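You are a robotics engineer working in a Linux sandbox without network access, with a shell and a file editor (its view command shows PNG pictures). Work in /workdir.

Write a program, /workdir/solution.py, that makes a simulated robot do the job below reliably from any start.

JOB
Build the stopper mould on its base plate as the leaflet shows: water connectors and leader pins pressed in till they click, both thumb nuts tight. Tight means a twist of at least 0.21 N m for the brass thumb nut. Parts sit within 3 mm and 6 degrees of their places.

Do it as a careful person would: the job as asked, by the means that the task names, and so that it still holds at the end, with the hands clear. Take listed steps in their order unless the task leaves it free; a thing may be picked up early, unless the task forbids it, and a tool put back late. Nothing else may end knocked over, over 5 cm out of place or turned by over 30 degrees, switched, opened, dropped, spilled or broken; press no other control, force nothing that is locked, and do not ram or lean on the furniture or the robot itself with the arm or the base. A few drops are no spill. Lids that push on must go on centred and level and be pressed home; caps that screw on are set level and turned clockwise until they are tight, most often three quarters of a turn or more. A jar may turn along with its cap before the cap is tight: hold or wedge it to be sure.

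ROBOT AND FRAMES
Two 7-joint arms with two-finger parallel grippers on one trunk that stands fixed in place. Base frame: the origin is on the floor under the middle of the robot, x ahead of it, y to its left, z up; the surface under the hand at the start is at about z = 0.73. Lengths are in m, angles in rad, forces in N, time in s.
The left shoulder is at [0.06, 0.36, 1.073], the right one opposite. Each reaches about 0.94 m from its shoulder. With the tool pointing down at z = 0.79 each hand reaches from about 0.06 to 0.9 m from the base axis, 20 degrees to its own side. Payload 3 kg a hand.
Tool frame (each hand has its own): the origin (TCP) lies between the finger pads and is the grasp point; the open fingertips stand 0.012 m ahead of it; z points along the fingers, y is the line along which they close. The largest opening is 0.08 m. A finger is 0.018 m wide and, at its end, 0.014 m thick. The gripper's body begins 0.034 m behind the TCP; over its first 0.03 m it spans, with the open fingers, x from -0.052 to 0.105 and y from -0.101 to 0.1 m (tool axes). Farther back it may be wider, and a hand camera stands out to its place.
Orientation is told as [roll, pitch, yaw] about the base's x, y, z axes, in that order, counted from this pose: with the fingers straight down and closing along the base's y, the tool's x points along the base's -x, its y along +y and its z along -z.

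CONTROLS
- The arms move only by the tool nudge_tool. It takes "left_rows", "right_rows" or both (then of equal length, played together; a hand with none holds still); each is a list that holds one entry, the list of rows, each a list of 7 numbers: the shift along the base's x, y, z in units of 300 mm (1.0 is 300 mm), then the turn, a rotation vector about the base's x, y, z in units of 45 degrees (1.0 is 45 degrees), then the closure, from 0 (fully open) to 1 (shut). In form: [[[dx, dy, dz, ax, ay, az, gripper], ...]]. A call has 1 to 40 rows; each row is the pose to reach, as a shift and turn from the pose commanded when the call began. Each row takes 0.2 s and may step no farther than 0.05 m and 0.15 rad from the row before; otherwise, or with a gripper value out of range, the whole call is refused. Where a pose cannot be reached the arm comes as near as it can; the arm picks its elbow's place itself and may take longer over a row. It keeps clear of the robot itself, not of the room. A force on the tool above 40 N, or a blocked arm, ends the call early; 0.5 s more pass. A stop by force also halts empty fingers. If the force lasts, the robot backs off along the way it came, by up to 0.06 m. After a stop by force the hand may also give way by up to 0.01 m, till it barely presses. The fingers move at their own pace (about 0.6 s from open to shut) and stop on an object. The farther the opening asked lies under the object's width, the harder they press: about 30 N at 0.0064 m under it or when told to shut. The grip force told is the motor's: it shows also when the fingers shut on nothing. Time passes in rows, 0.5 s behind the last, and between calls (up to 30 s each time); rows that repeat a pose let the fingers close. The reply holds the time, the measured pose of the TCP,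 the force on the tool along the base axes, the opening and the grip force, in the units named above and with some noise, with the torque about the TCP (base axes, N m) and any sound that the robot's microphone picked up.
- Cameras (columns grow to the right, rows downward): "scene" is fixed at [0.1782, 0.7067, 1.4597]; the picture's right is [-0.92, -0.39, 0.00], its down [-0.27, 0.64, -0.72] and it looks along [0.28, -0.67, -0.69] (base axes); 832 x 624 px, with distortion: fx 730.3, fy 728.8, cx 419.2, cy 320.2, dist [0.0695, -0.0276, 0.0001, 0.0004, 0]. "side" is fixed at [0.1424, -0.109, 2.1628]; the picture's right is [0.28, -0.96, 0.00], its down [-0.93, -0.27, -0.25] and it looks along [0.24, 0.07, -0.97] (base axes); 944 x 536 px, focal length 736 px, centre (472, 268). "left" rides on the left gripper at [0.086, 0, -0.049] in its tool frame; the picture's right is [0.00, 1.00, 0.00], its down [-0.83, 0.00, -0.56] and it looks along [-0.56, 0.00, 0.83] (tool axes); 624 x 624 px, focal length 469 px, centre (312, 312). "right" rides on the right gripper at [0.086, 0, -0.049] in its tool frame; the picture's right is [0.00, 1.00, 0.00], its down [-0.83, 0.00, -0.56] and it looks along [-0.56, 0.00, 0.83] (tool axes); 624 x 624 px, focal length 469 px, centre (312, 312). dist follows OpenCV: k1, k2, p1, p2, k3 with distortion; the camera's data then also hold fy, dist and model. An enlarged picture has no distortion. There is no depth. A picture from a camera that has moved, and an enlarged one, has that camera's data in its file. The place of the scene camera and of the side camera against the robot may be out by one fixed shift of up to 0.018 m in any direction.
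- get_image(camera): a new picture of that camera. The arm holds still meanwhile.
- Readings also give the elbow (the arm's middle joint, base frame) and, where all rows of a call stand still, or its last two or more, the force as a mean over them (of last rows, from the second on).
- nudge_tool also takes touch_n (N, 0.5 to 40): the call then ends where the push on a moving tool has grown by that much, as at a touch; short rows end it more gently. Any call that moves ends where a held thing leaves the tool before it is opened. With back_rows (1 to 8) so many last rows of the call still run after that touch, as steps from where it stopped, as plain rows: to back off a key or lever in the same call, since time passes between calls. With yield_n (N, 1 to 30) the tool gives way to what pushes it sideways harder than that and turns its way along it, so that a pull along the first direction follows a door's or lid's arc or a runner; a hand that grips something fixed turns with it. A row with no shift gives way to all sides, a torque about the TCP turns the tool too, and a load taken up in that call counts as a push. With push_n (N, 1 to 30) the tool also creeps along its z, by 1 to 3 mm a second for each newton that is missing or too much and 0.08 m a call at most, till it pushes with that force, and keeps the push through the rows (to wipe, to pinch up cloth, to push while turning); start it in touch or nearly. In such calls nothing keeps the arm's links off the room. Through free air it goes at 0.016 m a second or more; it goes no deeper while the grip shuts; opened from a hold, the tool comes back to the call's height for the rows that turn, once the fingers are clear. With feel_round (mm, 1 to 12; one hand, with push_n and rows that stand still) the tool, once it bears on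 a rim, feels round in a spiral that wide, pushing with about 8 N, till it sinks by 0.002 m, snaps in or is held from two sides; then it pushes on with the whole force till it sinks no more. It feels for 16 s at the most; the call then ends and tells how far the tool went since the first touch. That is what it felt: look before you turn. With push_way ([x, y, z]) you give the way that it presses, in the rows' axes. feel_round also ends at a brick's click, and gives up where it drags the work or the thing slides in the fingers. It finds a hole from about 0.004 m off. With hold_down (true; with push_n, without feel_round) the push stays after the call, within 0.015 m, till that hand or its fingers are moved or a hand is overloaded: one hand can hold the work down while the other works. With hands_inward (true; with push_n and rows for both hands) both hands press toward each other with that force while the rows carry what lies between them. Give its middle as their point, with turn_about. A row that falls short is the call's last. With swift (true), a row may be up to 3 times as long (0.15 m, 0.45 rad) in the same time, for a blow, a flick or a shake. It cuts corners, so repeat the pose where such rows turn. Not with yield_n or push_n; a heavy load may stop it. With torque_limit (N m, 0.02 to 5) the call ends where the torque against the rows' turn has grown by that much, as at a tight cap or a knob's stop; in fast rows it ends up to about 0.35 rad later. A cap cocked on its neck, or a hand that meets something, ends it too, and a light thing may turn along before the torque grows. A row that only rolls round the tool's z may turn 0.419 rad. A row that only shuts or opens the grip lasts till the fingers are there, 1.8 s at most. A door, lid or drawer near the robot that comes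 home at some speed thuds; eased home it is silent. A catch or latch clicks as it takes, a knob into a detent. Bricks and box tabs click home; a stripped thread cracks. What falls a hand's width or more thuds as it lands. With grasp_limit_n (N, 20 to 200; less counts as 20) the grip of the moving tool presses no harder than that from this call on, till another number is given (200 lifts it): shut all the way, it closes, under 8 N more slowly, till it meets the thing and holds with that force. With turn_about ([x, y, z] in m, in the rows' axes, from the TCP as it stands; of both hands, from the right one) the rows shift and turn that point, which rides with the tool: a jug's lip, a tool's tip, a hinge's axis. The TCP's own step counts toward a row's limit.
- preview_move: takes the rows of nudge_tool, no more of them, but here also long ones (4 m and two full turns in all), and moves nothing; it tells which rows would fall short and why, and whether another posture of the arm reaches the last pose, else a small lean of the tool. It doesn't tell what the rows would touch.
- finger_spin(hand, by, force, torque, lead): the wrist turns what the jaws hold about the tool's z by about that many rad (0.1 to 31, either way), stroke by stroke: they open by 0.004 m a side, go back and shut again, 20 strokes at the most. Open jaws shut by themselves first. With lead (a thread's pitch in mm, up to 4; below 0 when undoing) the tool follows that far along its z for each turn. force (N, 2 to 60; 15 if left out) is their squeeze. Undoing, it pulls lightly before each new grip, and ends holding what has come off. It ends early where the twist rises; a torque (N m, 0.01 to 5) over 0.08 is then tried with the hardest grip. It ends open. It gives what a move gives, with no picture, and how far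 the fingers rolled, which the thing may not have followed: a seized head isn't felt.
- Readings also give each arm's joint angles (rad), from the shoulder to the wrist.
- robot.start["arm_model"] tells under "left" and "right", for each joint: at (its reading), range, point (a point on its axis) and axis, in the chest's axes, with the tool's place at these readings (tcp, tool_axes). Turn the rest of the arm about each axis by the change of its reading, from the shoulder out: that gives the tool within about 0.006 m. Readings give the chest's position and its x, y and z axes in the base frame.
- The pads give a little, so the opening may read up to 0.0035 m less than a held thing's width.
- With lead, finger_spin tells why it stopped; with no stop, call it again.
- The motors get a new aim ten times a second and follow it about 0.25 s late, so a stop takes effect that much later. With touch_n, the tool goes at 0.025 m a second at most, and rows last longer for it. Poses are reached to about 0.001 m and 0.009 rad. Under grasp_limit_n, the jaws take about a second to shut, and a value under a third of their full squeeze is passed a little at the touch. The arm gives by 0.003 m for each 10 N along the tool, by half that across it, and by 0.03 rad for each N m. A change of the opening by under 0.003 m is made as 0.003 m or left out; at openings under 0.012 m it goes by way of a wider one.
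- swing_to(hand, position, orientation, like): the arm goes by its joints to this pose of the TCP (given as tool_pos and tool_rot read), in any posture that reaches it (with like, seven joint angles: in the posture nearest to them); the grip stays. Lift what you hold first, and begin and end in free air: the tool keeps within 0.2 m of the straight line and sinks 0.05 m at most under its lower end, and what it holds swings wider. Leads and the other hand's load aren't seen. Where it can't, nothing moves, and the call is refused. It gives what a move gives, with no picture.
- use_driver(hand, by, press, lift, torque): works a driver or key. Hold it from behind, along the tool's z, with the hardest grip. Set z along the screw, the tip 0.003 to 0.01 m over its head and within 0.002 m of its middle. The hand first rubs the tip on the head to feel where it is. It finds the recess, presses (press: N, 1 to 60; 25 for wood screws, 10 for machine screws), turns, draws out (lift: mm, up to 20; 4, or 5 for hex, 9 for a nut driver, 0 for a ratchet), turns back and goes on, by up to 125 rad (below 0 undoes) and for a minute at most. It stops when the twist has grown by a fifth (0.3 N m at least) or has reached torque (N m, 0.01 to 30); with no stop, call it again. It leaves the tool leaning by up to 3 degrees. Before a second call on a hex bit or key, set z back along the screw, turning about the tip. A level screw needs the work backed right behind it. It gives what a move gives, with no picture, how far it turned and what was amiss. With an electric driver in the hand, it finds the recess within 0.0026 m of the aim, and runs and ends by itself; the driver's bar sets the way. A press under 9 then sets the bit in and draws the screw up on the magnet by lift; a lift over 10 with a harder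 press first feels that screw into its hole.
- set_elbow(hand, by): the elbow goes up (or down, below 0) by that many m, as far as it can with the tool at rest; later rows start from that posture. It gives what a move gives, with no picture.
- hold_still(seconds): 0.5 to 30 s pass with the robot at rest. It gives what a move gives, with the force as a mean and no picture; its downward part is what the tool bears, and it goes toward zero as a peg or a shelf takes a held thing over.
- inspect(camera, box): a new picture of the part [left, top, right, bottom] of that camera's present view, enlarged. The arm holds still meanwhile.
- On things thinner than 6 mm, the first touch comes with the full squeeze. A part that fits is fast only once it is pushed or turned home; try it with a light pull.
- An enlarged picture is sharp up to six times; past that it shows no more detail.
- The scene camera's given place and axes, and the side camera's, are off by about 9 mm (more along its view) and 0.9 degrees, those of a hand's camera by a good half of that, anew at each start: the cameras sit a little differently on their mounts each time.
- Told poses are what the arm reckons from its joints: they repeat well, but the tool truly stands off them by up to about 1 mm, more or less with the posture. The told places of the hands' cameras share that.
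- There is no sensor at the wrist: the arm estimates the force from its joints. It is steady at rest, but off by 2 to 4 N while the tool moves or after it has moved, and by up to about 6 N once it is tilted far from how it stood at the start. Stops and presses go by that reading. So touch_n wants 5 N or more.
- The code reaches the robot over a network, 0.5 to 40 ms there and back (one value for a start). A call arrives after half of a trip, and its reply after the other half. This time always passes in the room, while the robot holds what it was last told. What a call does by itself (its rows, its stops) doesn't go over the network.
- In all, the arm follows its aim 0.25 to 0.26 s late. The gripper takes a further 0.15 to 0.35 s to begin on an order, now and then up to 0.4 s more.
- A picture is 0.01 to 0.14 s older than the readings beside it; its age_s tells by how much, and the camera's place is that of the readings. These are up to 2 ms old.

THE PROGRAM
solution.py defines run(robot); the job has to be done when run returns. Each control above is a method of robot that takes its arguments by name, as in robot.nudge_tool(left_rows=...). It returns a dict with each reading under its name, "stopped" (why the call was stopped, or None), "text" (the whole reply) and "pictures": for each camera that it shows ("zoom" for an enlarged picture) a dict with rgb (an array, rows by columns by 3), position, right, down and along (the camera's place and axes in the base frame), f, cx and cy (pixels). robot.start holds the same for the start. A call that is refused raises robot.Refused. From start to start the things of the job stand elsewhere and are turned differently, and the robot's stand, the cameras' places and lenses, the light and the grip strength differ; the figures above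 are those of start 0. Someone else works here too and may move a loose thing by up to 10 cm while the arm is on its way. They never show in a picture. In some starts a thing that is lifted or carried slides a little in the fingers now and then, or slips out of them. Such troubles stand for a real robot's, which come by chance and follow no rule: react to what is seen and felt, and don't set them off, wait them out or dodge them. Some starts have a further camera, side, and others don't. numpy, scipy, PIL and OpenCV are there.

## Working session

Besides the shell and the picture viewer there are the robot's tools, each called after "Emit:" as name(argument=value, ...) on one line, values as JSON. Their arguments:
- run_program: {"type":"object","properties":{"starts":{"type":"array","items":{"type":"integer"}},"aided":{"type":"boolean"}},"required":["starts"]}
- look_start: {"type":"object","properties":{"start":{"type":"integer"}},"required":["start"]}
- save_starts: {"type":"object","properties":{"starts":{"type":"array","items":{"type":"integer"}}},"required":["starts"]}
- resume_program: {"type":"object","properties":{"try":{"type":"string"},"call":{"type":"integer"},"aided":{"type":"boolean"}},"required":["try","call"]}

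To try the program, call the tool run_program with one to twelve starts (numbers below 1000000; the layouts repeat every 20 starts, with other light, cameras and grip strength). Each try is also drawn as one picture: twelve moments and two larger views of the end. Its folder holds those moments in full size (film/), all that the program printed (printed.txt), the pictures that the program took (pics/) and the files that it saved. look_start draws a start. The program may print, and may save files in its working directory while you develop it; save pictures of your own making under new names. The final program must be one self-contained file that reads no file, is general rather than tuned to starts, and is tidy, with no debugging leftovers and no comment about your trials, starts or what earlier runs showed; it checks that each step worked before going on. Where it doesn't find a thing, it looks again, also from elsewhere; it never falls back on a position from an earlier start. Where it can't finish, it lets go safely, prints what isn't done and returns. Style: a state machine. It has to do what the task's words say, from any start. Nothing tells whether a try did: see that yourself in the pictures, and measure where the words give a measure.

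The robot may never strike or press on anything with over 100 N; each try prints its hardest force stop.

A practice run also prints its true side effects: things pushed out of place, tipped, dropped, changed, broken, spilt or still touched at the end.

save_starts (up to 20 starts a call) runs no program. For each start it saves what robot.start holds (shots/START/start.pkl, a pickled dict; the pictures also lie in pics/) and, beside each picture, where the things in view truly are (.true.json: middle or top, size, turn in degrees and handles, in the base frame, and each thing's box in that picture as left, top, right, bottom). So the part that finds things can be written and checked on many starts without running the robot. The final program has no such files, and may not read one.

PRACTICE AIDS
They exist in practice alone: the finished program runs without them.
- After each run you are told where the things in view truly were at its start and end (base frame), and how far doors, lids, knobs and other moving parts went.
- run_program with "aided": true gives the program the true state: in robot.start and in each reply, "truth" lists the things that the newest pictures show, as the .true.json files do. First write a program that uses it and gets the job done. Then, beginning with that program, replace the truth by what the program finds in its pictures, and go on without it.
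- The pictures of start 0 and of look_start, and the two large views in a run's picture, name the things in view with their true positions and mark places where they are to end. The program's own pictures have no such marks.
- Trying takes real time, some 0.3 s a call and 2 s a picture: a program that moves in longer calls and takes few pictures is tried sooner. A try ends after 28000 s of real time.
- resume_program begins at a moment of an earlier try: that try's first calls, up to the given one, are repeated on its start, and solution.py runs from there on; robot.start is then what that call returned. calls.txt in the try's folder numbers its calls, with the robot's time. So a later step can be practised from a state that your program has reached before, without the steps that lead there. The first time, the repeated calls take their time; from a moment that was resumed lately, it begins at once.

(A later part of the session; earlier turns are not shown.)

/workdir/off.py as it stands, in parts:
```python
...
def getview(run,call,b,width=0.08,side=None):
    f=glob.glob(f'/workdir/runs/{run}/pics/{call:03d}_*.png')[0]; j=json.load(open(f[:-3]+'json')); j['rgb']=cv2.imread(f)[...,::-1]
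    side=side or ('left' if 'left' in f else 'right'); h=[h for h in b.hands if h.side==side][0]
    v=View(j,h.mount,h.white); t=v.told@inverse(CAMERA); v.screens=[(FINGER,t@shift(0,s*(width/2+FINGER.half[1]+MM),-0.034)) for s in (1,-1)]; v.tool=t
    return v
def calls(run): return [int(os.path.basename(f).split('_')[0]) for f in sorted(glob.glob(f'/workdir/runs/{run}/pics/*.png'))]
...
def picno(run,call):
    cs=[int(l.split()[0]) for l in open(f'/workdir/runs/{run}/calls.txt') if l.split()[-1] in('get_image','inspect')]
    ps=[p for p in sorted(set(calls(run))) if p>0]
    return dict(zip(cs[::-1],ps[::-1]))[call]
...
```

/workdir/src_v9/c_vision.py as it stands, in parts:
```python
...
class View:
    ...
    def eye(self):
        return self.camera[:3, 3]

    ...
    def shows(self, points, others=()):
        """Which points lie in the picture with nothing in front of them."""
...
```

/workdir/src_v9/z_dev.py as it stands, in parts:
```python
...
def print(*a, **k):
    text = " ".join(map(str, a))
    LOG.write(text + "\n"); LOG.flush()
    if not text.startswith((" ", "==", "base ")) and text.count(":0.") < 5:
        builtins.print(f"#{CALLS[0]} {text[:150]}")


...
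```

Emit:
run_program(starts=[71,72,73,74,75,76,77,78,79,80])

```text
start 71: the program ran to its end; ended at 1679 s after 685 calls; force stops 0; side effects: none; picture: runs/037_start71/film.png
truly, at the start (base frame, m): black ejector plate middle [0.484, 0.507, 0.737], turned 143.0 degrees; red retainer plate middle [0.407, 0.21, 0.735], turned -102.0 degrees; silver core plate middle [0.616, 0.309, 0.739], turned -101.0 degrees; blue clamp plate middle [0.716, 0.302, 0.735], turned 87.0 degrees; ejector pin middle [0.69, -0.117, 0.779], turned -90.0 degrees; copper core middle [0.559, -0.32, 0.747], turned -68.0 degrees; ejector pin middle [0.69, -0.162, 0.779], turned -90.0 degrees; copper core middle [0.416, -0.009, 0.747], turned -119.0 degrees; ejector pin middle [0.69, -0.207, 0.779], turned -90.0 degrees; copper core middle [0.68, 0.016, 0.747], turned -166.0 degrees; yellow return spring middle [0.404, 0.046, 0.742], turned -62.0 degrees; green riser block middle [0.499, 0.307, 0.755], turned 169.0 degrees; yellow return spring middle [0.388, -0.206, 0.742], turned -17.0 degrees; green riser block middle [0.399, 0.36, 0.755], turned 114.0 degrees; black leader pin middle [0.739, 0.034, 0.738], turned 62.0 degrees; brass thumb nut middle [0.5, -0.205, 0.744], turned 119.0 degrees
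truly, at the end (base frame, m): black ejector plate middle [0.56, 0.06, 0.753], turned 90.0 degrees; red retainer plate middle [0.56, 0.06, 0.765], turned -90.0 degrees; silver core plate middle [0.56, 0.06, 0.805], turned -90.0 degrees; blue clamp plate middle [0.56, 0.06, 0.819], turned 90.0 degrees; ejector pin middle [0.56, 0.034, 0.798], turned -70.0 degrees; copper core middle [0.56, 0.06, 0.825], turned -21.0 degrees; ejector pin middle [0.56, 0.06, 0.798], turned -72.0 degrees; copper core middle [0.56, 0.035, 0.825], turned 158.0 degrees; copper core middle [0.56, 0.086, 0.825], turned -77.0 degrees; yellow return spring middle [0.56, 0.11, 0.783], turned -33.0 degrees; green riser block middle [0.561, 0.146, 0.771], turned 90.0 degrees; yellow return spring middle [0.56, 0.01, 0.783], turned 15.0 degrees; green riser block middle [0.56, -0.026, 0.771], turned 90.0 degrees; black leader pin middle [0.56, 0.11, 0.821], turned -82.0 degrees; brass thumb nut middle [0.56, 0.146, 0.838], turned 126.0 degrees; black leader pin middle [0.56, 0.01, 0.822], turned 53.0 degrees
take: the left hand was held up (stopped in row 9 (left hand): the held thing left the tool; the commanded pose is now the measured one)
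The mould is built.

start 72: the program ran to its end; ended at 1651 s after 719 calls; force stops 0; side effects: none; picture: runs/037_start72/film.png
truly, at the start (base frame, m): black ejector plate middle [0.375, 0.23, 0.737], turned -60.0 degrees; red retainer plate middle [0.441, 0.417, 0.735], turned 135.0 degrees; silver core plate middle [0.568, 0.364, 0.739], turned -90.0 degrees; blue clamp plate middle [0.666, 0.269, 0.735], turned -94.0 degrees; ejector pin middle [0.64, -0.167, 0.779], turned -90.0 degrees; copper core middle [0.601, -0.032, 0.747], turned 73.0 degrees; ejector pin middle [0.64, -0.212, 0.779], turned -90.0 degrees; copper core middle [0.528, -0.213, 0.747], turned -114.0 degrees; ejector pin middle [0.64, -0.257, 0.779], turned -90.0 degrees; copper core middle [0.441, -0.273, 0.747], turned 20.0 degrees; yellow return spring middle [0.366, -0.069, 0.742], turned -110.0 degrees; green riser block middle [0.327, 0.366, 0.755], turned 149.0 degrees; yellow return spring middle [0.654, -0.09, 0.742], turned -117.0 degrees; green riser block middle [0.624, 0.117, 0.755], turned 1.0 degrees; black leader pin middle [0.415, -0.378, 0.738], turned -40.0 degrees; brass thumb nut middle [0.666, -0.333, 0.744], turned -7.0 degrees
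truly, at the end (base frame, m): black ejector plate middle [0.51, 0.01, 0.753], turned -90.0 degrees; red retainer plate middle [0.51, 0.01, 0.765], turned 90.0 degrees; silver core plate middle [0.51, 0.01, 0.805], turned -90.0 degrees; blue clamp plate middle [0.51, 0.01, 0.819], turned -90.0 degrees; ejector pin middle [0.51, 0.01, 0.798], turned -71.0 degrees; copper core middle [0.51, -0.016, 0.825], turned 156.0 degrees; ejector pin middle [0.51, 0.036, 0.798], turned -50.0 degrees; copper core middle [0.51, 0.01, 0.825], turned -23.0 degrees; ejector pin middle [0.51, -0.016, 0.798], turned -50.0 degrees; copper core middle [0.51, 0.036, 0.825], turned 22.0 degrees; yellow return spring middle [0.51, -0.04, 0.783], turned -91.0 degrees; green riser block middle [0.51, -0.076, 0.771], turned 90.0 degrees; yellow return spring middle [0.51, 0.06, 0.783], turned -90.0 degrees; green riser block middle [0.51, 0.095, 0.771], turned 90.0 degrees; black leader pin middle [0.51, 0.06, 0.821], turned -92.0 degrees; brass thumb nut middle [0.51, -0.076, 0.838], turned 23.0 degrees
take: the right hand was held up (stopped in row 5 (right hand): the held thing left the tool; the commanded pose is now the measured one)
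take: the left hand does not hold the leader pin as it should
The mould is built.

start 73: the program ran to its end; ended at 1555 s after 683 calls; force stops 0; side effects: none; picture: runs/037_start73/film.png
truly, at the start (base frame, m): black ejector plate middle [0.403, 0.188, 0.737], turned -78.0 degrees; red retainer plate middle [0.552, 0.184, 0.735], turned 172.0 degrees; silver core plate middle [0.61, 0.363, 0.739], turned 88.0 degrees; blue clamp plate middle [0.711, 0.237, 0.735], turned -94.0 degrees; ejector pin middle [0.69, -0.167, 0.779], turned -90.0 degrees; copper core middle [0.464, -0.154, 0.747], turned 117.0 degrees; ejector pin middle [0.69, -0.212, 0.779], turned -90.0 degrees; copper core middle [0.659, -0.329, 0.747], turned 107.0 degrees; ejector pin middle [0.69, -0.257, 0.779], turned -90.0 degrees; copper core middle [0.486, -0.368, 0.747], turned -52.0 degrees; yellow return spring middle [0.558, -0.36, 0.742], turned -94.0 degrees; green riser block middle [0.404, 0.443, 0.755], turned 164.0 degrees; yellow return spring middle [0.489, -0.205, 0.742], turned 63.0 degrees; green riser block middle [0.518, 0.28, 0.755], turned 55.0 degrees; black leader pin middle [0.684, 0.02, 0.738], turned 123.0 degrees; brass thumb nut middle [0.566, -0.414, 0.744], turned -103.0 degrees
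truly, at the end (base frame, m): black ejector plate middle [0.56, 0.01, 0.753], turned -90.0 degrees; red retainer plate middle [0.56, 0.01, 0.765], turned 90.0 degrees; silver core plate middle [0.56, 0.01, 0.805], turned 90.0 degrees; blue clamp plate middle [0.56, 0.009, 0.819], turned -90.0 degrees; ejector pin middle [0.56, 0.01, 0.798], turned -70.0 degrees; copper core middle [0.56, 0.036, 0.825], turned 143.0 degrees; ejector pin middle [0.56, 0.036, 0.798], turned -46.0 degrees; copper core middle [0.56, 0.01, 0.825], turned 157.0 degrees; ejector pin middle [0.56, -0.016, 0.798], turned -49.0 degrees; copper core middle [0.56, -0.016, 0.825], turned -2.0 degrees; green riser block middle [0.56, -0.076, 0.771], turned 90.0 degrees; yellow return spring middle [0.56, -0.041, 0.783], turned 93.0 degrees; green riser block middle [0.56, 0.095, 0.771], turned -90.0 degrees; black leader pin middle [0.56, -0.04, 0.821], turned -71.0 degrees; brass thumb nut middle [0.56, 0.096, 0.838], turned -127.0 degrees; black leader pin middle [0.56, 0.06, 0.822], turned -75.0 degrees
carry_over: the left hand was held up (stopped in row 3 (left hand): the held thing left the tool; the commanded pose is now the measured one)
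take: the copper core is not where it was
The mould is built.

start 74: the program ran to its end; ended at 1503 s after 649 calls; force stops 0; side effects: none; picture: runs/037_start74/film.png
truly, at the start (base frame, m): black ejector plate middle [0.474, 0.219, 0.737], turned -56.0 degrees; red retainer plate middle [0.466, 0.414, 0.735], turned -135.0 degrees; silver core plate middle [0.641, 0.388, 0.739], turned -102.0 degrees; blue clamp plate middle [0.675, -0.01, 0.735], turned 82.0 degrees; ejector pin middle [0.69, -0.167, 0.779], turned -90.0 degrees; copper core middle [0.46, -0.28, 0.747], turned 108.0 degrees; ejector pin middle [0.69, -0.212, 0.779], turned -90.0 degrees; copper core middle [0.72, -0.353, 0.747], turned 116.0 degrees; ejector pin middle [0.69, -0.257, 0.779], turned -90.0 degrees; copper core middle [0.554, -0.338, 0.747], turned -57.0 degrees; yellow return spring middle [0.544, -0.189, 0.742], turned 69.0 degrees; green riser block middle [0.58, 0.201, 0.755], turned 171.0 degrees; yellow return spring middle [0.41, 0.115, 0.742], turned -70.0 degrees; green riser block middle [0.689, 0.21, 0.755], turned -109.0 degrees; black leader pin middle [0.457, -0.415, 0.738], turned -148.0 degrees; brass thumb nut middle [0.437, 0.016, 0.744], turned -64.0 degrees
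truly, at the end (base frame, m): black ejector plate middle [0.56, 0.01, 0.753], turned -90.0 degrees; red retainer plate middle [0.56, 0.01, 0.765], turned 90.0 degrees; silver core plate middle [0.56, 0.01, 0.805], turned -90.0 degrees; blue clamp plate middle [0.56, 0.01, 0.819], turned 90.0 degrees; ejector pin middle [0.56, 0.01, 0.798], turned -71.0 degrees; copper core middle [0.56, -0.016, 0.825], turned 138.0 degrees; ejector pin middle [0.56, 0.036, 0.798], turned -48.0 degrees; copper core middle [0.561, 0.01, 0.825], turned 164.0 degrees; ejector pin middle [0.56, -0.016, 0.798], turned -50.0 degrees; copper core middle [0.561, 0.036, 0.825], turned -7.0 degrees; yellow return spring middle [0.56, 0.06, 0.783], turned 98.0 degrees; green riser block middle [0.56, -0.076, 0.771], turned -90.0 degrees; yellow return spring middle [0.56, -0.04, 0.783], turned -79.0 degrees; green riser block middle [0.561, 0.096, 0.771], turned -90.0 degrees; black leader pin middle [0.56, -0.04, 0.821], turned -130.0 degrees; brass thumb nut middle [0.56, -0.076, 0.838], turned -34.0 degrees
The mould is built.

start 75: the program ran to its end; ended at 1743 s after 739 calls; force stops 0; side effects: none; picture: runs/037_start75/film.png
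truly, at the start (base frame, m): black ejector plate middle [0.265, -0.034, 0.737], turned -46.0 degrees; red retainer plate middle [0.532, 0.013, 0.735], turned 111.0 degrees; silver core plate middle [0.412, 0.353, 0.739], turned 79.0 degrees; blue clamp plate middle [0.607, 0.342, 0.735], turned 20.0 degrees; ejector pin middle [0.54, -0.167, 0.779], turned -90.0 degrees; copper core middle [0.5, 0.162, 0.747], turned 124.0 degrees; ejector pin middle [0.54, -0.212, 0.779], turned -90.0 degrees; copper core middle [0.381, -0.17, 0.747], turned 61.0 degrees; ejector pin middle [0.54, -0.257, 0.779], turned -90.0 degrees; copper core middle [0.36, -0.221, 0.747], turned -137.0 degrees; yellow return spring middle [0.244, 0.144, 0.742], turned -139.0 degrees; green riser block middle [0.302, 0.118, 0.755], turned 169.0 degrees; yellow return spring middle [0.708, -0.209, 0.742], turned -81.0 degrees; green riser block middle [0.324, 0.415, 0.755], turned -178.0 degrees; black leader pin middle [0.574, -0.379, 0.738], turned 179.0 degrees; brass thumb nut middle [0.296, -0.181, 0.744], turned 86.0 degrees
truly, at the end (base frame, m): black ejector plate middle [0.41, 0.01, 0.753], turned -90.0 degrees; red retainer plate middle [0.41, 0.01, 0.765], turned 90.0 degrees; silver core plate middle [0.41, 0.01, 0.805], turned 90.0 degrees; blue clamp plate middle [0.41, 0.01, 0.819], turned -90.0 degrees; ejector pin middle [0.41, 0.01, 0.798], turned -71.0 degrees; copper core middle [0.41, 0.01, 0.825], turned 133.0 degrees; ejector pin middle [0.41, 0.036, 0.798], turned -72.0 degrees; copper core middle [0.41, -0.016, 0.825], turned 69.0 degrees; ejector pin middle [0.41, -0.016, 0.798], turned -50.0 degrees; copper core middle [0.41, 0.036, 0.825], turned -111.0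 degrees; yellow return spring middle [0.41, 0.06, 0.783], turned 52.0 degrees; green riser block middle [0.41, 0.095, 0.771], turned -90.0 degrees; yellow return spring middle [0.41, -0.04, 0.783], turned -90.0 degrees; green riser block middle [0.41, -0.076, 0.771], turned 90.0 degrees; black leader pin middle [0.41, 0.06, 0.822], turned -82.0 degrees; brass thumb nut middle [0.41, 0.096, 0.838], turned 98.0 degrees
hand_over: the left arm's swing was cut short (stopped (left hand): the held thing left the tool; the commanded pose is now the measured one)
carry_over: the right arm's swing was cut short (stopped (right hand): the held thing left the tool; the commanded pose is now the measured one)
The mould is built.

start 76: the program ran to its end; ended at 2463 s after 1607 calls; force stops 0; side effects: none; picture: runs/037_start76/film.png
truly, at the start (base frame, m): black ejector plate middle [0.242, 0.183, 0.737], turned -77.0 degrees; red retainer plate middle [0.378, 0.294, 0.735], turned -95.0 degrees; silver core plate middle [0.482, 0.363, 0.739], turned -75.0 degrees; blue clamp plate middle [0.569, 0.12, 0.735], turned -91.0 degrees; ejector pin middle [0.54, -0.117, 0.779], turned -90.0 degrees; copper core middle [0.412, -0.402, 0.747], turned -1.0 degrees; ejector pin middle [0.54, -0.162, 0.779], turned -90.0 degrees; copper core middle [0.347, -0.18, 0.747], turned 173.0 degrees; ejector pin middle [0.54, -0.207, 0.779], turned -90.0 degrees; copper core middle [0.295, -0.066, 0.747], turned -166.0 degrees; yellow return spring middle [0.365, -0.257, 0.742], turned -101.0 degrees; green riser block middle [0.258, 0.403, 0.755], turned 1.0 degrees; yellow return spring middle [0.497, 0.043, 0.742], turned 151.0 degrees; green riser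 block middle [0.392, 0.421, 0.755], turned -1.0 degrees; black leader pin middle [0.308, 0.013, 0.738], turned 88.0 degrees; brass thumb nut middle [0.22, 0.006, 0.744], turned -32.0 degrees
truly, at the end (base frame, m): black ejector plate middle [0.41, 0.06, 0.753], turned -90.0 degrees; red retainer plate middle [0.41, 0.06, 0.765], turned -90.0 degrees; silver core plate middle [0.41, 0.06, 0.805], turned -90.0 degrees; blue clamp plate middle [0.569, 0.12, 0.735], turned -91.0 degrees; ejector pin middle [0.41, 0.06, 0.798], turned -71.0 degrees; copper core middle [0.719, -0.346, 0.739], turned -120.0 degrees; ejector pin middle [0.41, 0.086, 0.798], turned -50.0 degrees; copper core middle [0.41, 0.06, 0.825], turned -157.0 degrees; ejector pin middle [0.41, 0.034, 0.798], turned -71.0 degrees; copper core middle [0.41, 0.086, 0.825], turned -137.0 degrees; yellow return spring middle [0.41, 0.01, 0.783], turned -71.0 degrees; green riser block middle [0.41, -0.026, 0.771], turned -90.0 degrees; yellow return spring middle [0.41, 0.11, 0.783], turned 109.0 degrees; green riser block middle [0.41, 0.146, 0.771], turned -90.0 degrees; black leader pin middle [0.41, 0.01, 0.822], turned 48.0 degrees; brass thumb nut middle [0.22, 0.006, 0.744], turned -32.0 degrees
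set_aside: the left hand was held up (stopped in row 1 (left hand): the held thing left the tool; the commanded pose is now the measured one)
carry_over: the right arm's swing was cut short (stopped (right hand): the held thing left the tool; the commanded pose is now the measured one)
choose: no copper core is to be seen
the left hand was held up (out of reach)
the left hand was held up (out of reach)
the left hand was held up (out of reach)
the right hand was held up (out of reach)
the right hand was held up (out of reach)
the right hand was held up (out of reach)
choose: no copper core is to be seen
the right hand was held up (out of reach)
the right hand was held up (out of reach)
the right hand was held up (out of reach)
choose: no copper core is to be seen
choose: no copper core is to be seen
choose: no copper core is to be seen
choose: no copper core is to be seen
choose: no copper core is to be seen
the left hand was held up (out of reach)
the left hand was held up (out of reach)
the left hand was held up (out of reach)
the left hand was held up (out of reach)
the left hand was held up (out of reach)
choose: no copper core is to be seen
the left hand was held up (out of reach)
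choose: no copper core is to be seen
the left hand was held up (out of reach)
choose: no copper core is to be seen
Not done: copper core, blue clamp plate, thumb nut, thumb nut

start 77: the program ran to its end; ended at 1364 s after 578 calls; force stops 0; side effects: none; picture: runs/037_start77/film.png
truly, at the start (base frame, m): black ejector plate middle [0.353, 0.194, 0.737], turned -70.0 degrees; red retainer plate middle [0.422, 0.41, 0.735], turned -154.0 degrees; silver core plate middle [0.489, 0.205, 0.739], turned -88.0 degrees; blue clamp plate middle [0.65, 0.29, 0.735], turned 130.0 degrees; ejector pin middle [0.59, -0.217, 0.779], turned -90.0 degrees; copper core middle [0.326, -0.153, 0.747], turned -100.0 degrees; ejector pin middle [0.59, -0.262, 0.779], turned -90.0 degrees; copper core middle [0.546, -0.056, 0.747], turned 1.0 degrees; ejector pin middle [0.59, -0.307, 0.779], turned -90.0 degrees; copper core middle [0.376, -0.196, 0.747], turned -154.0 degrees; yellow return spring middle [0.556, 0.107, 0.742], turned -142.0 degrees; green riser block middle [0.32, 0.305, 0.755], turned -90.0 degrees; yellow return spring middle [0.272, -0.063, 0.742], turned -33.0 degrees; green riser block middle [0.41, 0.305, 0.755], turned -90.0 degrees; black leader pin middle [0.323, -0.06, 0.738], turned 74.0 degrees; brass thumb nut middle [0.303, -0.21, 0.744], turned -44.0 degrees
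truly, at the end (base frame, m): black ejector plate middle [0.46, -0.04, 0.753], turned -90.0 degrees; red retainer plate middle [0.46, -0.04, 0.765], turned 90.0 degrees; silver core plate middle [0.46, -0.04, 0.805], turned -90.0 degrees; blue clamp plate middle [0.46, -0.04, 0.819], turned 90.0 degrees; ejector pin middle [0.46, -0.04, 0.798], turned -71.0 degrees; copper core middle [0.46, -0.013, 0.825], turned -69.0 degrees; ejector pin middle [0.46, -0.014, 0.798], turned -49.0 degrees; copper core middle [0.46, -0.066, 0.825], turned 91.0 degrees; ejector pin middle [0.46, -0.066, 0.798], turned -49.0 degrees; copper core middle [0.46, -0.039, 0.825], turned -144.0 degrees; yellow return spring middle [0.46, 0.01, 0.783], turned 148.0 degrees; green riser block middle [0.46, -0.126, 0.771], turned -90.0 degrees; yellow return spring middle [0.46, -0.09, 0.783], turned -3.0 degrees; green riser block middle [0.46, 0.046, 0.771], turned -90.0 degrees; black leader pin middle [0.46, 0.01, 0.822], turned -90.0 degrees; brass thumb nut middle [0.46, 0.046, 0.838], turned -34.0 degrees
The mould is built.

start 78: the program ran to its end; ended at 1358 s after 569 calls; force stops 0; side effects: none; picture: runs/037_start78/film.png
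truly, at the start (base frame, m): black ejector plate middle [0.419, 0.365, 0.737], turned 78.0 degrees; red retainer plate middle [0.706, 0.246, 0.735], turned -123.0 degrees; silver core plate middle [0.521, 0.418, 0.739], turned -94.0 degrees; blue clamp plate middle [0.735, 0.507, 0.735], turned -120.0 degrees; ejector pin middle [0.69, -0.017, 0.779], turned -90.0 degrees; copper core middle [0.518, -0.179, 0.747], turned -92.0 degrees; ejector pin middle [0.69, -0.062, 0.779], turned -90.0 degrees; copper core middle [0.689, -0.165, 0.747], turned -71.0 degrees; ejector pin middle [0.69, -0.107, 0.779], turned -90.0 degrees; copper core middle [0.647, 0.114, 0.747], turned -61.0 degrees; yellow return spring middle [0.424, 0.009, 0.742], turned 89.0 degrees; green riser block middle [0.416, 0.225, 0.755], turned 56.0 degrees; yellow return spring middle [0.459, -0.197, 0.742], turned 8.0 degrees; green riser block middle [0.491, 0.616, 0.755], turned -108.0 degrees; black leader pin middle [0.382, 0.08, 0.738], turned -11.0 degrees; brass thumb nut middle [0.717, 0.133, 0.744], turned -75.0 degrees
truly, at the end (base frame, m): black ejector plate middle [0.56, 0.16, 0.753], turned -90.0 degrees; red retainer plate middle [0.56, 0.16, 0.765], turned -90.0 degrees; silver core plate middle [0.56, 0.16, 0.805], turned -90.0 degrees; blue clamp plate middle [0.56, 0.16, 0.819], turned -90.0 degrees; ejector pin middle [0.56, 0.16, 0.798], turned -89.0 degrees; copper core middle [0.56, 0.186, 0.825], turned -61.0 degrees; ejector pin middle [0.56, 0.134, 0.798], turned -71.0 degrees; copper core middle [0.56, 0.16, 0.825], turned -41.0 degrees; ejector pin middle [0.56, 0.186, 0.798], turned -71.0 degrees; copper core middle [0.56, 0.134, 0.825], turned 45.0 degrees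; yellow return spring middle [0.56, 0.209, 0.783], turned 99.0 degrees; green riser block middle [0.56, 0.073, 0.771], turned 90.0 degrees; yellow return spring middle [0.56, 0.11, 0.783], turned 38.0 degrees; green riser block middle [0.56, 0.246, 0.771], turned -90.0 degrees; black leader pin middle [0.56, 0.11, 0.821], turned 91.0 degrees; brass thumb nut middle [0.56, 0.246, 0.838], turned -112.0 degrees
The mould is built.

start 79: the program ran to its end; ended at 1568 s after 687 calls; force stops 0; side effects: none; picture: runs/037_start79/film.png
truly, at the start (base frame, m): black ejector plate middle [0.528, 0.44, 0.737], turned -15.0 degrees; red retainer plate middle [0.362, 0.147, 0.735], turned 99.0 degrees; silver core plate middle [0.543, 0.262, 0.739], turned -101.0 degrees; blue clamp plate middle [0.649, 0.289, 0.735], turned -88.0 degrees; ejector pin middle [0.64, -0.167, 0.779], turned -90.0 degrees; copper core middle [0.388, 0.011, 0.747], turned 49.0 degrees; ejector pin middle [0.64, -0.212, 0.779], turned -90.0 degrees; copper core middle [0.391, -0.294, 0.747], turned 88.0 degrees; ejector pin middle [0.64, -0.257, 0.779], turned -90.0 degrees; copper core middle [0.5, -0.182, 0.747], turned -177.0 degrees; yellow return spring middle [0.609, -0.352, 0.742], turned 55.0 degrees; green riser block middle [0.352, 0.279, 0.755], turned 122.0 degrees; yellow return spring middle [0.742, -0.26, 0.742], turned 118.0 degrees; green riser block middle [0.657, 0.089, 0.755], turned -140.0 degrees; black leader pin middle [0.402, -0.137, 0.738], turned -137.0 degrees; brass thumb nut middle [0.411, -0.075, 0.744], turned -127.0 degrees
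truly, at the end (base frame, m): black ejector plate middle [0.51, 0.01, 0.753], turned -90.0 degrees; red retainer plate middle [0.51, 0.01, 0.765], turned 90.0 degrees; silver core plate middle [0.51, 0.011, 0.805], turned -90.0 degrees; blue clamp plate middle [0.51, 0.011, 0.819], turned -90.0 degrees; ejector pin middle [0.51, 0.01, 0.798], turned -71.0 degrees; copper core middle [0.51, -0.016, 0.825], turned 112.0 degrees; ejector pin middle [0.51, 0.036, 0.798], turned -50.0 degrees; copper core middle [0.51, 0.036, 0.825], turned 112.0 degrees; ejector pin middle [0.51, -0.016, 0.798], turned -50.0 degrees; copper core middle [0.51, 0.01, 0.825], turned -157.0 degrees; yellow return spring middle [0.51, -0.04, 0.783], turned 95.0 degrees; green riser block middle [0.51, -0.076, 0.771], turned 90.0 degrees; yellow return spring middle [0.51, 0.061, 0.783], turned 148.0 degrees; green riser block middle [0.51, 0.097, 0.771], turned -89.0 degrees; black leader pin middle [0.51, 0.061, 0.821], turned 93.0 degrees; brass thumb nut middle [0.51, 0.096, 0.838], turned -59.0 degrees
take: the right hand was held up (stopped in row 5 (right hand): the held thing left the tool; the commanded pose is now the measured one)
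carry_over: the right hand was held up (stopped in row 3 (right hand): the held thing left the tool; the commanded pose is now the measured one)
The mould is built.

start 80: the program ran to its end; ended at 1792 s after 802 calls; force stops 0; side effects: none; picture: runs/037_start80/film.png
truly, at the start (base frame, m): black ejector plate middle [0.411, 0.214, 0.737], turned -102.0 degrees; red retainer plate middle [0.511, 0.266, 0.735], turned -90.0 degrees; silver core plate middle [0.603, 0.326, 0.739], turned 97.0 degrees; blue clamp plate middle [0.7, 0.269, 0.735], turned -94.0 degrees; ejector pin middle [0.69, -0.167, 0.779], turned -90.0 degrees; copper core middle [0.482, -0.194, 0.747], turned -138.0 degrees; ejector pin middle [0.69, -0.212, 0.779], turned -90.0 degrees; copper core middle [0.769, -0.179, 0.747], turned -7.0 degrees; ejector pin middle [0.69, -0.257, 0.779], turned -90.0 degrees; copper core middle [0.542, -0.253, 0.747], turned 136.0 degrees; yellow return spring middle [0.417, -0.396, 0.742], turned 70.0 degrees; green riser block middle [0.468, 0.401, 0.755], turned 135.0 degrees; yellow return spring middle [0.392, -0.17, 0.742], turned 40.0 degrees; green riser block middle [0.434, 0.104, 0.755], turned 79.0 degrees; black leader pin middle [0.678, 0.073, 0.738], turned 95.0 degrees; brass thumb nut middle [0.642, -0.406, 0.744], turned -106.0 degrees
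truly, at the end (base frame, m): black ejector plate middle [0.56, 0.01, 0.753], turned -90.0 degrees; red retainer plate middle [0.56, 0.01, 0.765], turned -90.0 degrees; silver core plate middle [0.56, 0.01, 0.805], turned 90.0 degrees; blue clamp plate middle [0.561, 0.01, 0.819], turned 90.0 degrees; ejector pin middle [0.56, 0.01, 0.798], turned -71.0 degrees; copper core middle [0.56, 0.036, 0.825], turned -110.0 degrees; ejector pin middle [0.56, 0.036, 0.798], turned -49.0 degrees; copper core middle [0.56, -0.016, 0.825], turned 23.0 degrees; ejector pin middle [0.56, -0.016, 0.798], turned -50.0 degrees; copper core middle [0.56, 0.01, 0.825], turned 156.0 degrees; yellow return spring middle [0.56, -0.04, 0.783], turned 80.0 degrees; green riser block middle [0.56, -0.076, 0.771], turned 90.0 degrees; yellow return spring middle [0.56, 0.06, 0.783], turned 71.0 degrees; green riser block middle [0.56, 0.096, 0.771], turned 90.0 degrees; black leader pin middle [0.56, -0.04, 0.822], turned 29.0 degrees; brass thumb nut middle [0.56, 0.096, 0.838], turned -78.0 degrees
take: the right hand was held up (stopped in row 13 (right hand): the force on the tool changed by as much as was asked; the commanded pose now lies on the row's line, as far along as the tool got)
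The mould is built.
```

```bash
cd /workdir && ls runs/037_start71 runs/037_start71/film && cat verify.sh && for s in 71 72 73 74 75 76 77 78 79 80; do echo "$s $(grep -c finger_spin runs/037_start$s/calls.txt) spins; $(tail -1 runs/037_start$s/printed.txt)"; done
```

```text
runs/037_start71:
calls.txt
film
film.png
pics
printed.txt
solution.py

runs/037_start71/film:
00_0s.png
01_40s.png
02_107s.png
03_158s.png
04_252s.png
05_348s.png
06_546s.png
07_753s.png
08_932s.png
09_1092s.png
10_1438s.png
11_1679s.png
#!/bin/bash
# verify.sh batch : clicks and nut stops
for d in runs/$1_*; do echo "$(basename $d) snaps=$(grep -c "heard': 'snap" $d/log.txt) twist=$(grep -i "finger_spin" $d/log.txt | grep -ci "twist") spins=$(grep -c finger_spin $d/log.txt) grip=$(grep -o ' g=[0-9.]*' $d/log.txt | cut -c4- | sort -n | tail -1) heard: $(grep -o "heard': '[a-z ]*" $d/log.txt | cut -c10- | sort | uniq -c | tr -s ' \n' ' ')"; done
71 9 spins; The mould is built.
72 10 spins; The mould is built.
73 8 spins; The mould is built.
74 9 spins; The mould is built.
75 9 spins; The mould is built.
76 0 spins; Not done: copper core, blue clamp plate, thumb nut, thumb nut
77 9 spins; The mould is built.
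78 8 spins; The mould is built.
79 10 spins; The mould is built.
80 9 spins; The mould is built.
```

View /workdir/runs/037_start76/film.png

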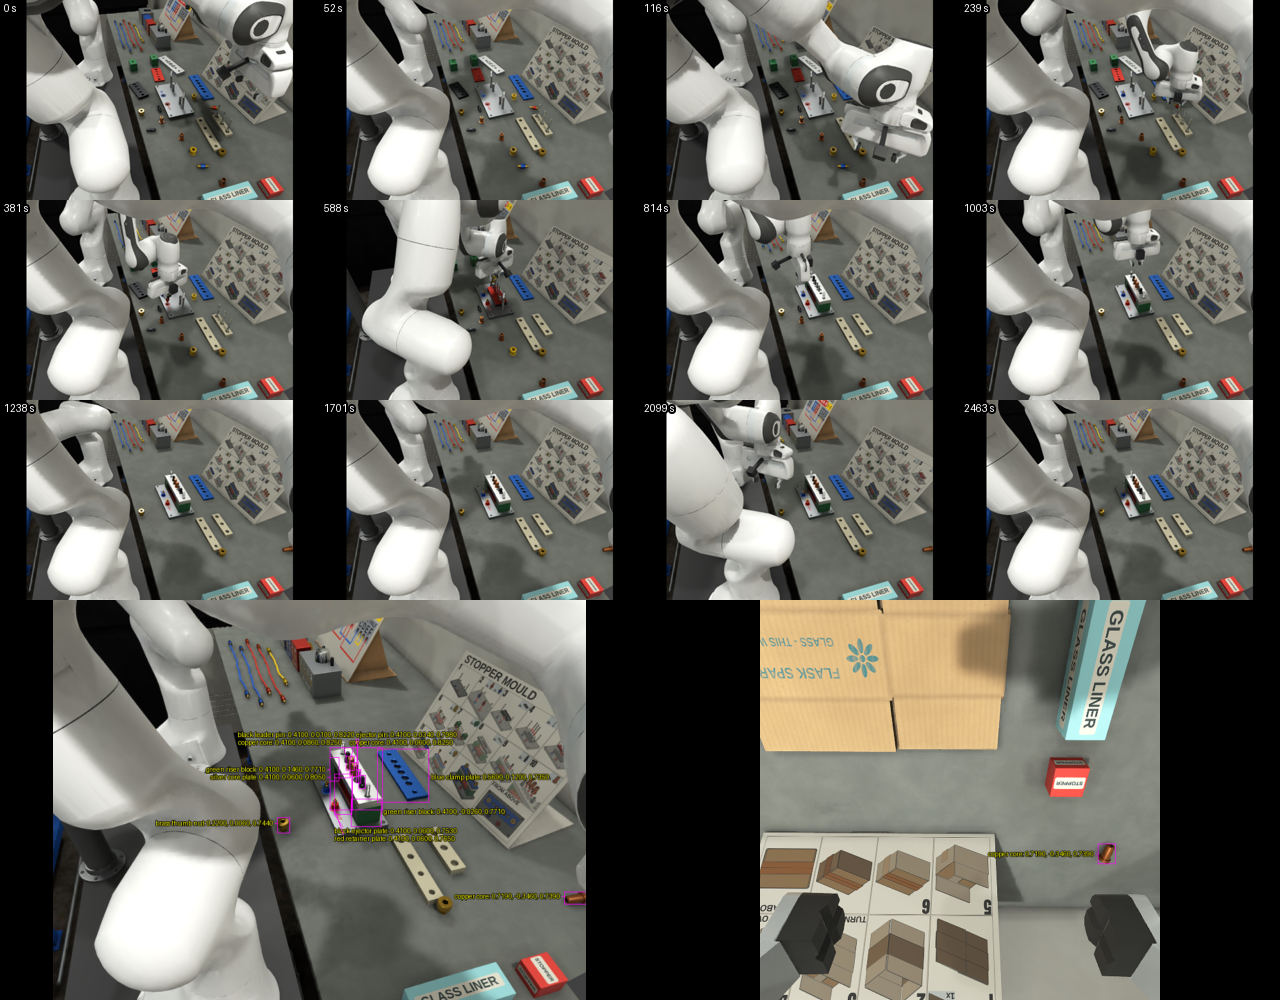

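```bash
cd /workdir && cat > /tmp/m.py <<'EOF'
import cv2,numpy as np,glob,sys,json
batch=sys.argv[1]; ims=[]
for d in sorted(glob.glob(f'/workdir/runs/{batch}_start*')):
    if d.endswith(tuple(sys.argv[2:]) or ('x',)): continue
    f=sorted(glob.glob(d+'/film/*.png'))[-1]; im=cv2.imread(f)
    hsv=cv2.cvtColor(im,cv2.COLOR_BGR2HSV); m=((abs(hsv[...,0].astype(int)-107)<8)&(hsv[...,1]>130)&(hsv[...,2]>70)).astype(np.uint8)
    m[:im.shape[0]//6]=0; m[:,:im.shape[1]//5]=0; m[:,-im.shape[1]//5:]=0
    n,l,st,c=cv2.connectedComponentsWithStats(cv2.morphologyEx(m,cv2.MORPH_CLOSE,np.ones((7,7)))); k=1+st[1:,4].argmax(); x,y=c[k].astype(int); r=int(im.shape[1]*0.13)
    crop=cv2.copyMakeBorder(im,r,r,r,r,0)[y+r//4:y+2*r+r//4,x:x+2*r]; crop=cv2.resize(crop,(440,440),interpolation=cv2.INTER_CUBIC)
    cv2.putText(crop,d.split('_')[-1],(5,20),0,0.7,(0,255,255),2); ims.append(crop)
while len(ims)%3: ims.append(np.zeros_like(ims[0]))
cv2.imwrite('/workdir/v/m1.png',np.vstack([np.hstack(ims[i:i+3]) for i in range(0,len(ims),3)]))
EOF
python3 /tmp/m.py 037 76
```

```text
(no output)
```

View /workdir/v/m1.png

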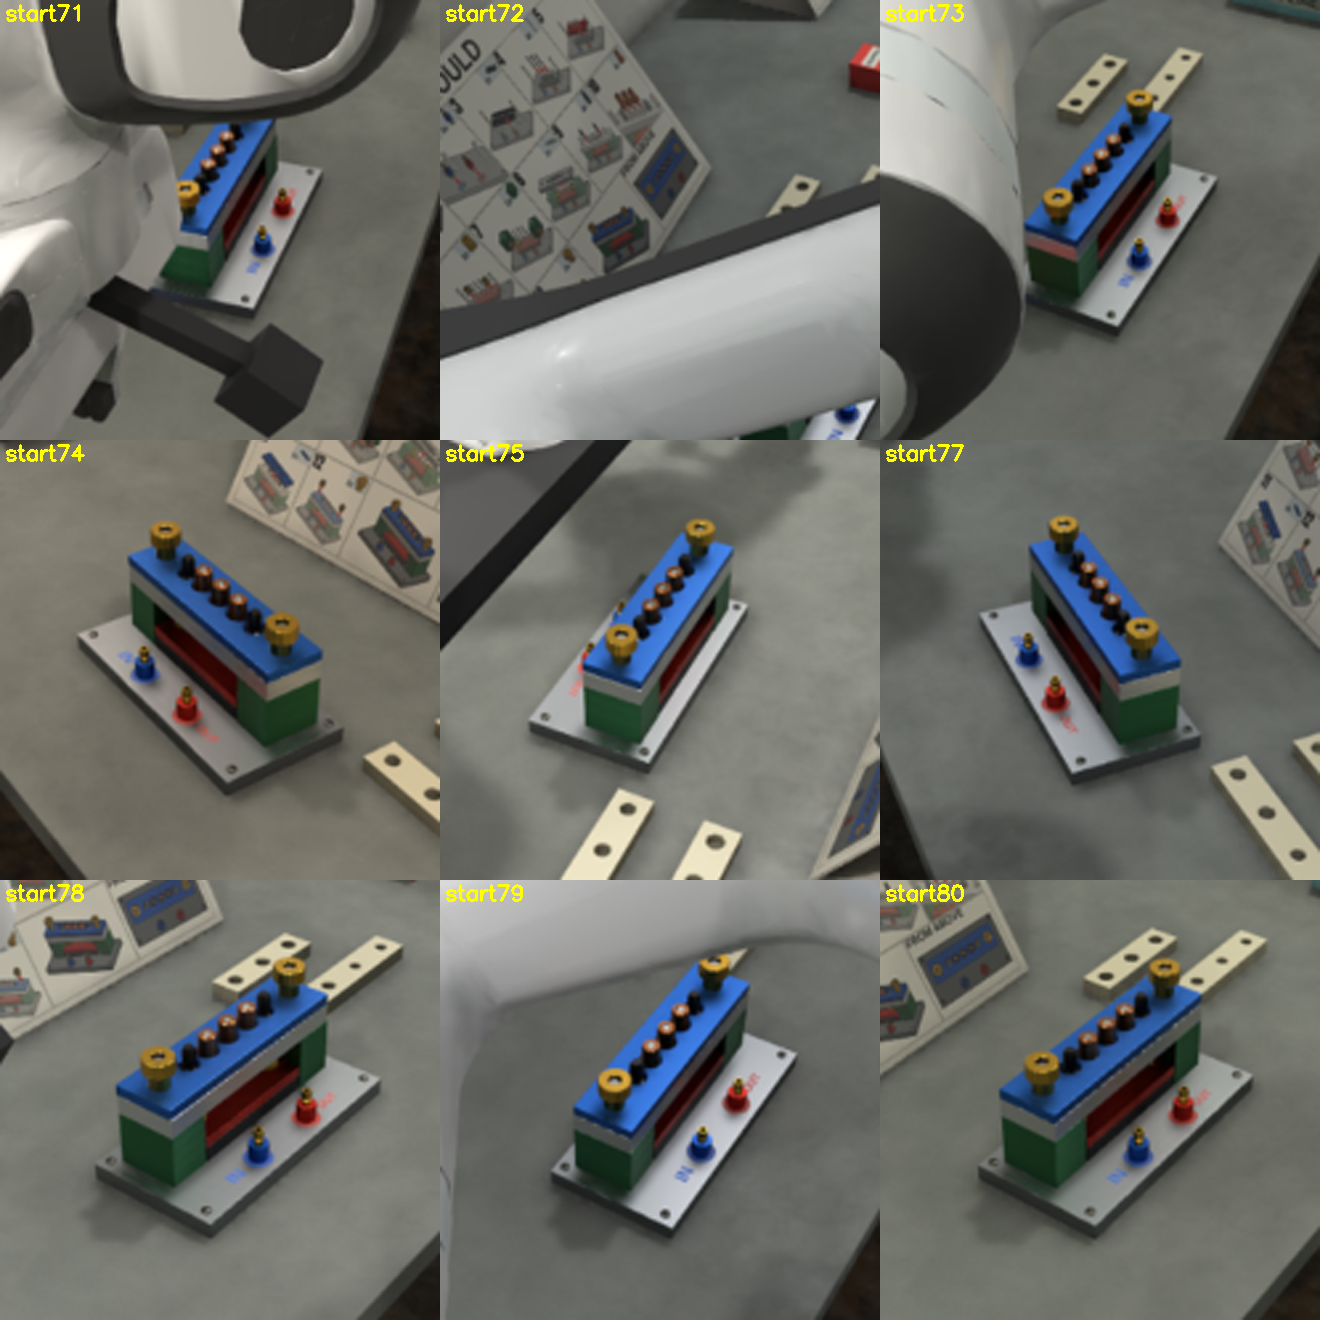

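```bash
cd /workdir && python3 - <<'EOF'
import cv2,numpy as np,glob
rows=[]
for s in (71,72):
    d=f'/workdir/runs/037_start{s}'
    ps=sorted(glob.glob(d+'/pics/*.png'))
    ims=[cv2.resize(cv2.imread(p),(330,330)) for p in (ps[-7],ps[-4],ps[-1])]
    f=cv2.imread(d+'/film.png')[600:,640:]; ims.append(cv2.resize(f,(528,330)))
    rows.append(np.hstack(ims))
cv2.imwrite('/workdir/v/m1.png',np.vstack(rows))
EOF
grep -n -E "get_image|inspect" runs/037_start76/calls.txt | awk '{print $1}' | cut -d: -f2 | tr '\n' ' ' | cut -c1-900
```

```text
3 5 7 9 11 13 15 18 20 22 24 26 28 30 32 34 36 38 40 42 44 47 49 51 53 55 57 59 61 64 66 68 70 72 74 76 78 80 82 84 86 88 90 92 94 96 98 100 102 104 106 110 119 120 129 141 146 158 162 164 166 168 170 174 188 191 193 195 197 199 202 211 212 221 233 238 246 251 255 263 268 272 280 285 289 297 302 306 314 319 323 331 336 341 349 354 358 366 371 375 383 388 392 400 405 409 422 423 432 445 450 466 468 470 472 474 476 479 488 489 498 510 515 525 530 534 544 549 554 567 569 571 573 575 577 579 581 583 585 589 591 593 595 597 599 601 603 605 607 609 611 614 616 618 620 622 624 626 628 631 633 635 638 640 642 645 647 649 652 654 656 660 662 664 666 668 670 672 675 677 679 681 683 685 687 689 691 693 695 697 700 702 704 706 708 710 712 714 725 727 730 732 734 745 747 749 751 753 757 759 761 763 765 767 769 771 773 775 778 780 782 784 786 788 790 792 794 796 798 800 803 805 807 809 811 813 815 817
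```

View /workdir/v/m1.png

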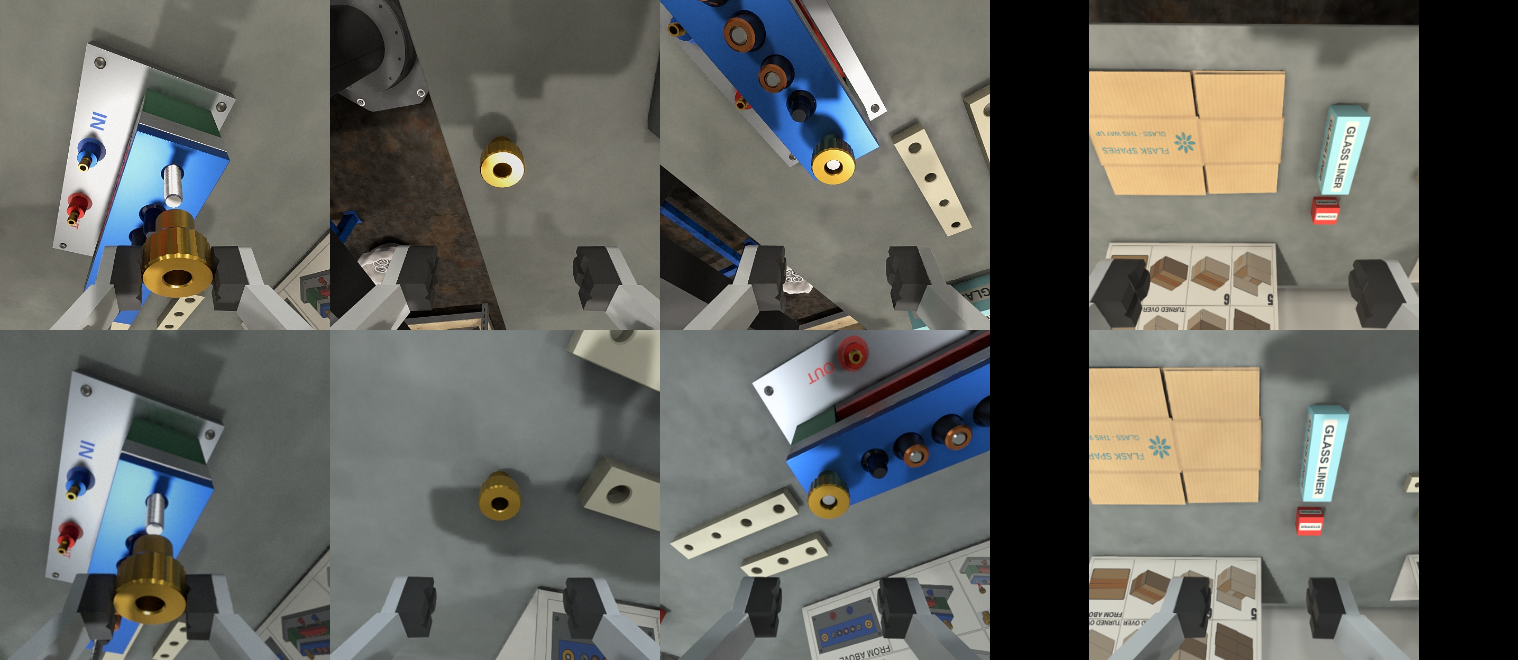

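```bash
cd /workdir && sed -n 1,60p src/e_hand.py | grep -n -A22 "class Hand" | cut -c1-150; grep -n -A12 "def look" src/e_hand.py | cut -c1-150; cat > /tmp/t7.py <<'EOF'
exec(open('/workdir/off.py').read())
import types
np.set_printoptions(precision=1,suppress=True,linewidth=190)
run='037_start76'
H={s:types.SimpleNamespace(side=s,mount=np.eye(4),white=np.ones(3)) for s in ('left','right')}
b=types.SimpleNamespace(hands=list(H.values()))
cs=[int(l.split()[0]) for l in open(f'/workdir/runs/{run}/calls.txt') if l.split()[-1]=='get_image']
def V(c):
    n=picno(run,c); side='left' if glob.glob(f'/workdir/runs/{run}/pics/{n:03d}_left.png') else 'right'
    v=getview(run,n,b,0.08,side); v.side=side; return v
for c in cs:
    if c<64 or 560<c<680:
        v=V(c); print(c,v.side,v.eye*1e3,v.shows(np.array([[0.719,-0.346,0.739]]))[0])
EOF
python3 /tmp/t7.py
```

```text
47:class Hand:
48-    """One arm with its gripper and camera. 'aim' is the pose last commanded, 'tool' the measured one."""
49-
50-    def __init__(self, robot, side):
51-        self.robot, self.side = robot, side
52-        self.sign = 1 if side == "left" else -1
53-        self.arm = Kinematics(robot.start["arm_model"][side], np.array(robot.start["chest position"]))
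54-        self.home = tool_down((0.40, 0.62 * self.sign, 1.1))
55-        self.mount, self.white = pose(), None
56-        self.note(robot.start)
57-        self.aim, self.opening = self.tool, WIDEST
58-
59-    def note(self, reply):
60-        def reading(name):
42:def looking_at(target, distance, yaw, lean):
43-    """The tool's pose whose camera faces a target from a distance."""
44-    return camera_at(target - distance * (tool_down((0, 0, 0), yaw, lean) @ CAMERA)[:3, 2], yaw, lean)
45-
46-
47-class Hand:
48-    """One arm with its gripper and camera. 'aim' is the pose last commanded, 'tool' the measured one."""
49-
50-    def __init__(self, robot, side):
51-        self.robot, self.side = robot, side
52-        self.sign = 1 if side == "left" else -1
53-        self.arm = Kinematics(robot.start["arm_model"][side], np.array(robot.start["chest position"]))
54-        self.home = tool_down((0.40, 0.62 * self.sign, 1.1))
--
154:    def look(self, target=None, radius=None):
155-        picture = self.picture(target, radius)
156-        if self.white is None:
157-            pixels = picture["rgb"][:450].reshape(-1, 3) + 1.0
158-            self.white = np.median(pixels / pixels.mean(axis=1, keepdims=True), axis=0)
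159-        fingers = [(FINGER, self.tool @ shift(0, side * (self.width / 2 + FINGER.half[1] + MM), -34 * MM))
160-                   for side in (1, -1)]
161-        return View(picture, self.mount, self.white, fingers)
3 left [ 359.4   79.6 1199.7] False
5 left [ 314.3  119.1 1052.2] False
7 left [207.5  -1.3 968.2] False
9 left [ 350.7  -40.8 1028.1] False
11 left [393.7 224.8 985.4] False
13 left [ 393.7  111.5 1054.5] False
15 left [ 513.1   85.3 1038.5] False
18 right [ 313.1   -1.6 1052. ] False
20 right [206.7 118.5 967.6] False
22 right [ 350.2  158.  1028.3] False
24 right [ 393.2 -108.3  985.5] False
26 right [ 393.8    5.9 1055.4] False
28 right [ 512.    31.5 1038.5] False
30 right [ 468.3  -60.1 1088.9] False
32 right [ 508.8 -100.5 1088.9] True
34 right [ 468.7 -319.6 1089.2] True
36 right [ 509.1 -360.2 1089.1] True
38 right [ 268.5 -319.4 1089.1] False
40 right [ 308.7 -359.6 1089.2] False
42 right [ 268.8  -60.  1089.5] False
44 right [ 309.2 -100.4 1089. ] False
47 left [ 469.   180.4 1088.6] False
49 left [ 508.9  219.5 1089.8] False
51 left [ 469.3  440.6 1089.7] False
53 left [ 508.3  480.  1089.4] False
55 left [ 268.2  439.8 1088.5] False
57 left [ 308.4  480.2 1088.5] False
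59 left [ 268.2  179.8 1088.4] False
61 left [ 308.9  220.4 1088.6] False
567 right [ 308.6 -100.5 1089. ] False
569 right [ 508.7 -100.2 1089.8] True
571 right [ 308.9 -360.9 1089. ] False
579 right [ 508.2  -99.3 1088.5] True
581 right [ 507.8 -361.6 1089.7] True
583 right [ 308.  -360.8 1088.7] False
585 right [ 308.3 -100.7 1089. ] False
589 left [ 509.1  221.2 1088.8] False
591 left [ 509.7  479.2 1089.2] False
593 left [ 309.5  479.9 1089. ] False
595 left [ 309.4  220.5 1089.6] False
597 left [ 502.3  235.5 1089.1] False
599 left [ 541.4  275.5 1088.5] False
601 left [ 501.9  493.9 1089.4] False
603 left [ 541.   534.3 1088.8] False
605 left [ 300.5  494.9 1088.8] False
607 left [ 341.1  535.3 1088.9] False
609 left [ 301.6  236.  1088.3] False
611 left [ 341.4  274.9 1088.4] False
614 right [ 500.8   -6.8 1090. ] False
616 right [ 540.2  -45.5 1089.4] False
618 right [ 500.4 -265.9 1089.2] True
620 right [ 541.4 -305.2 1089.4] True
622 right [ 300.4 -265.8 1089.6] False
624 right [ 341.4 -306.4 1089.5] True
626 right [ 300.2   -5.5 1089.4] False
628 right [ 341.   -45.8 1089. ] False
660 right [ 308.4  -99.5 1089.3] False
662 right [ 508.6 -100.1 1089.4] True
664 right [ 307.8 -360.5 1089.3] False
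666 right [ 508.2 -101.  1089.3] True
668 right [ 509.3 -359.6 1088.8] True
670 right [ 308.7 -359.9 1089.4] False
672 right [ 308.2 -101.3 1089.5] False
675 left [ 509.1  221.  1088.8] False
677 left [ 509.8  479.1 1088.9] False
679 left [ 309.6  479.6 1088.8] False
```

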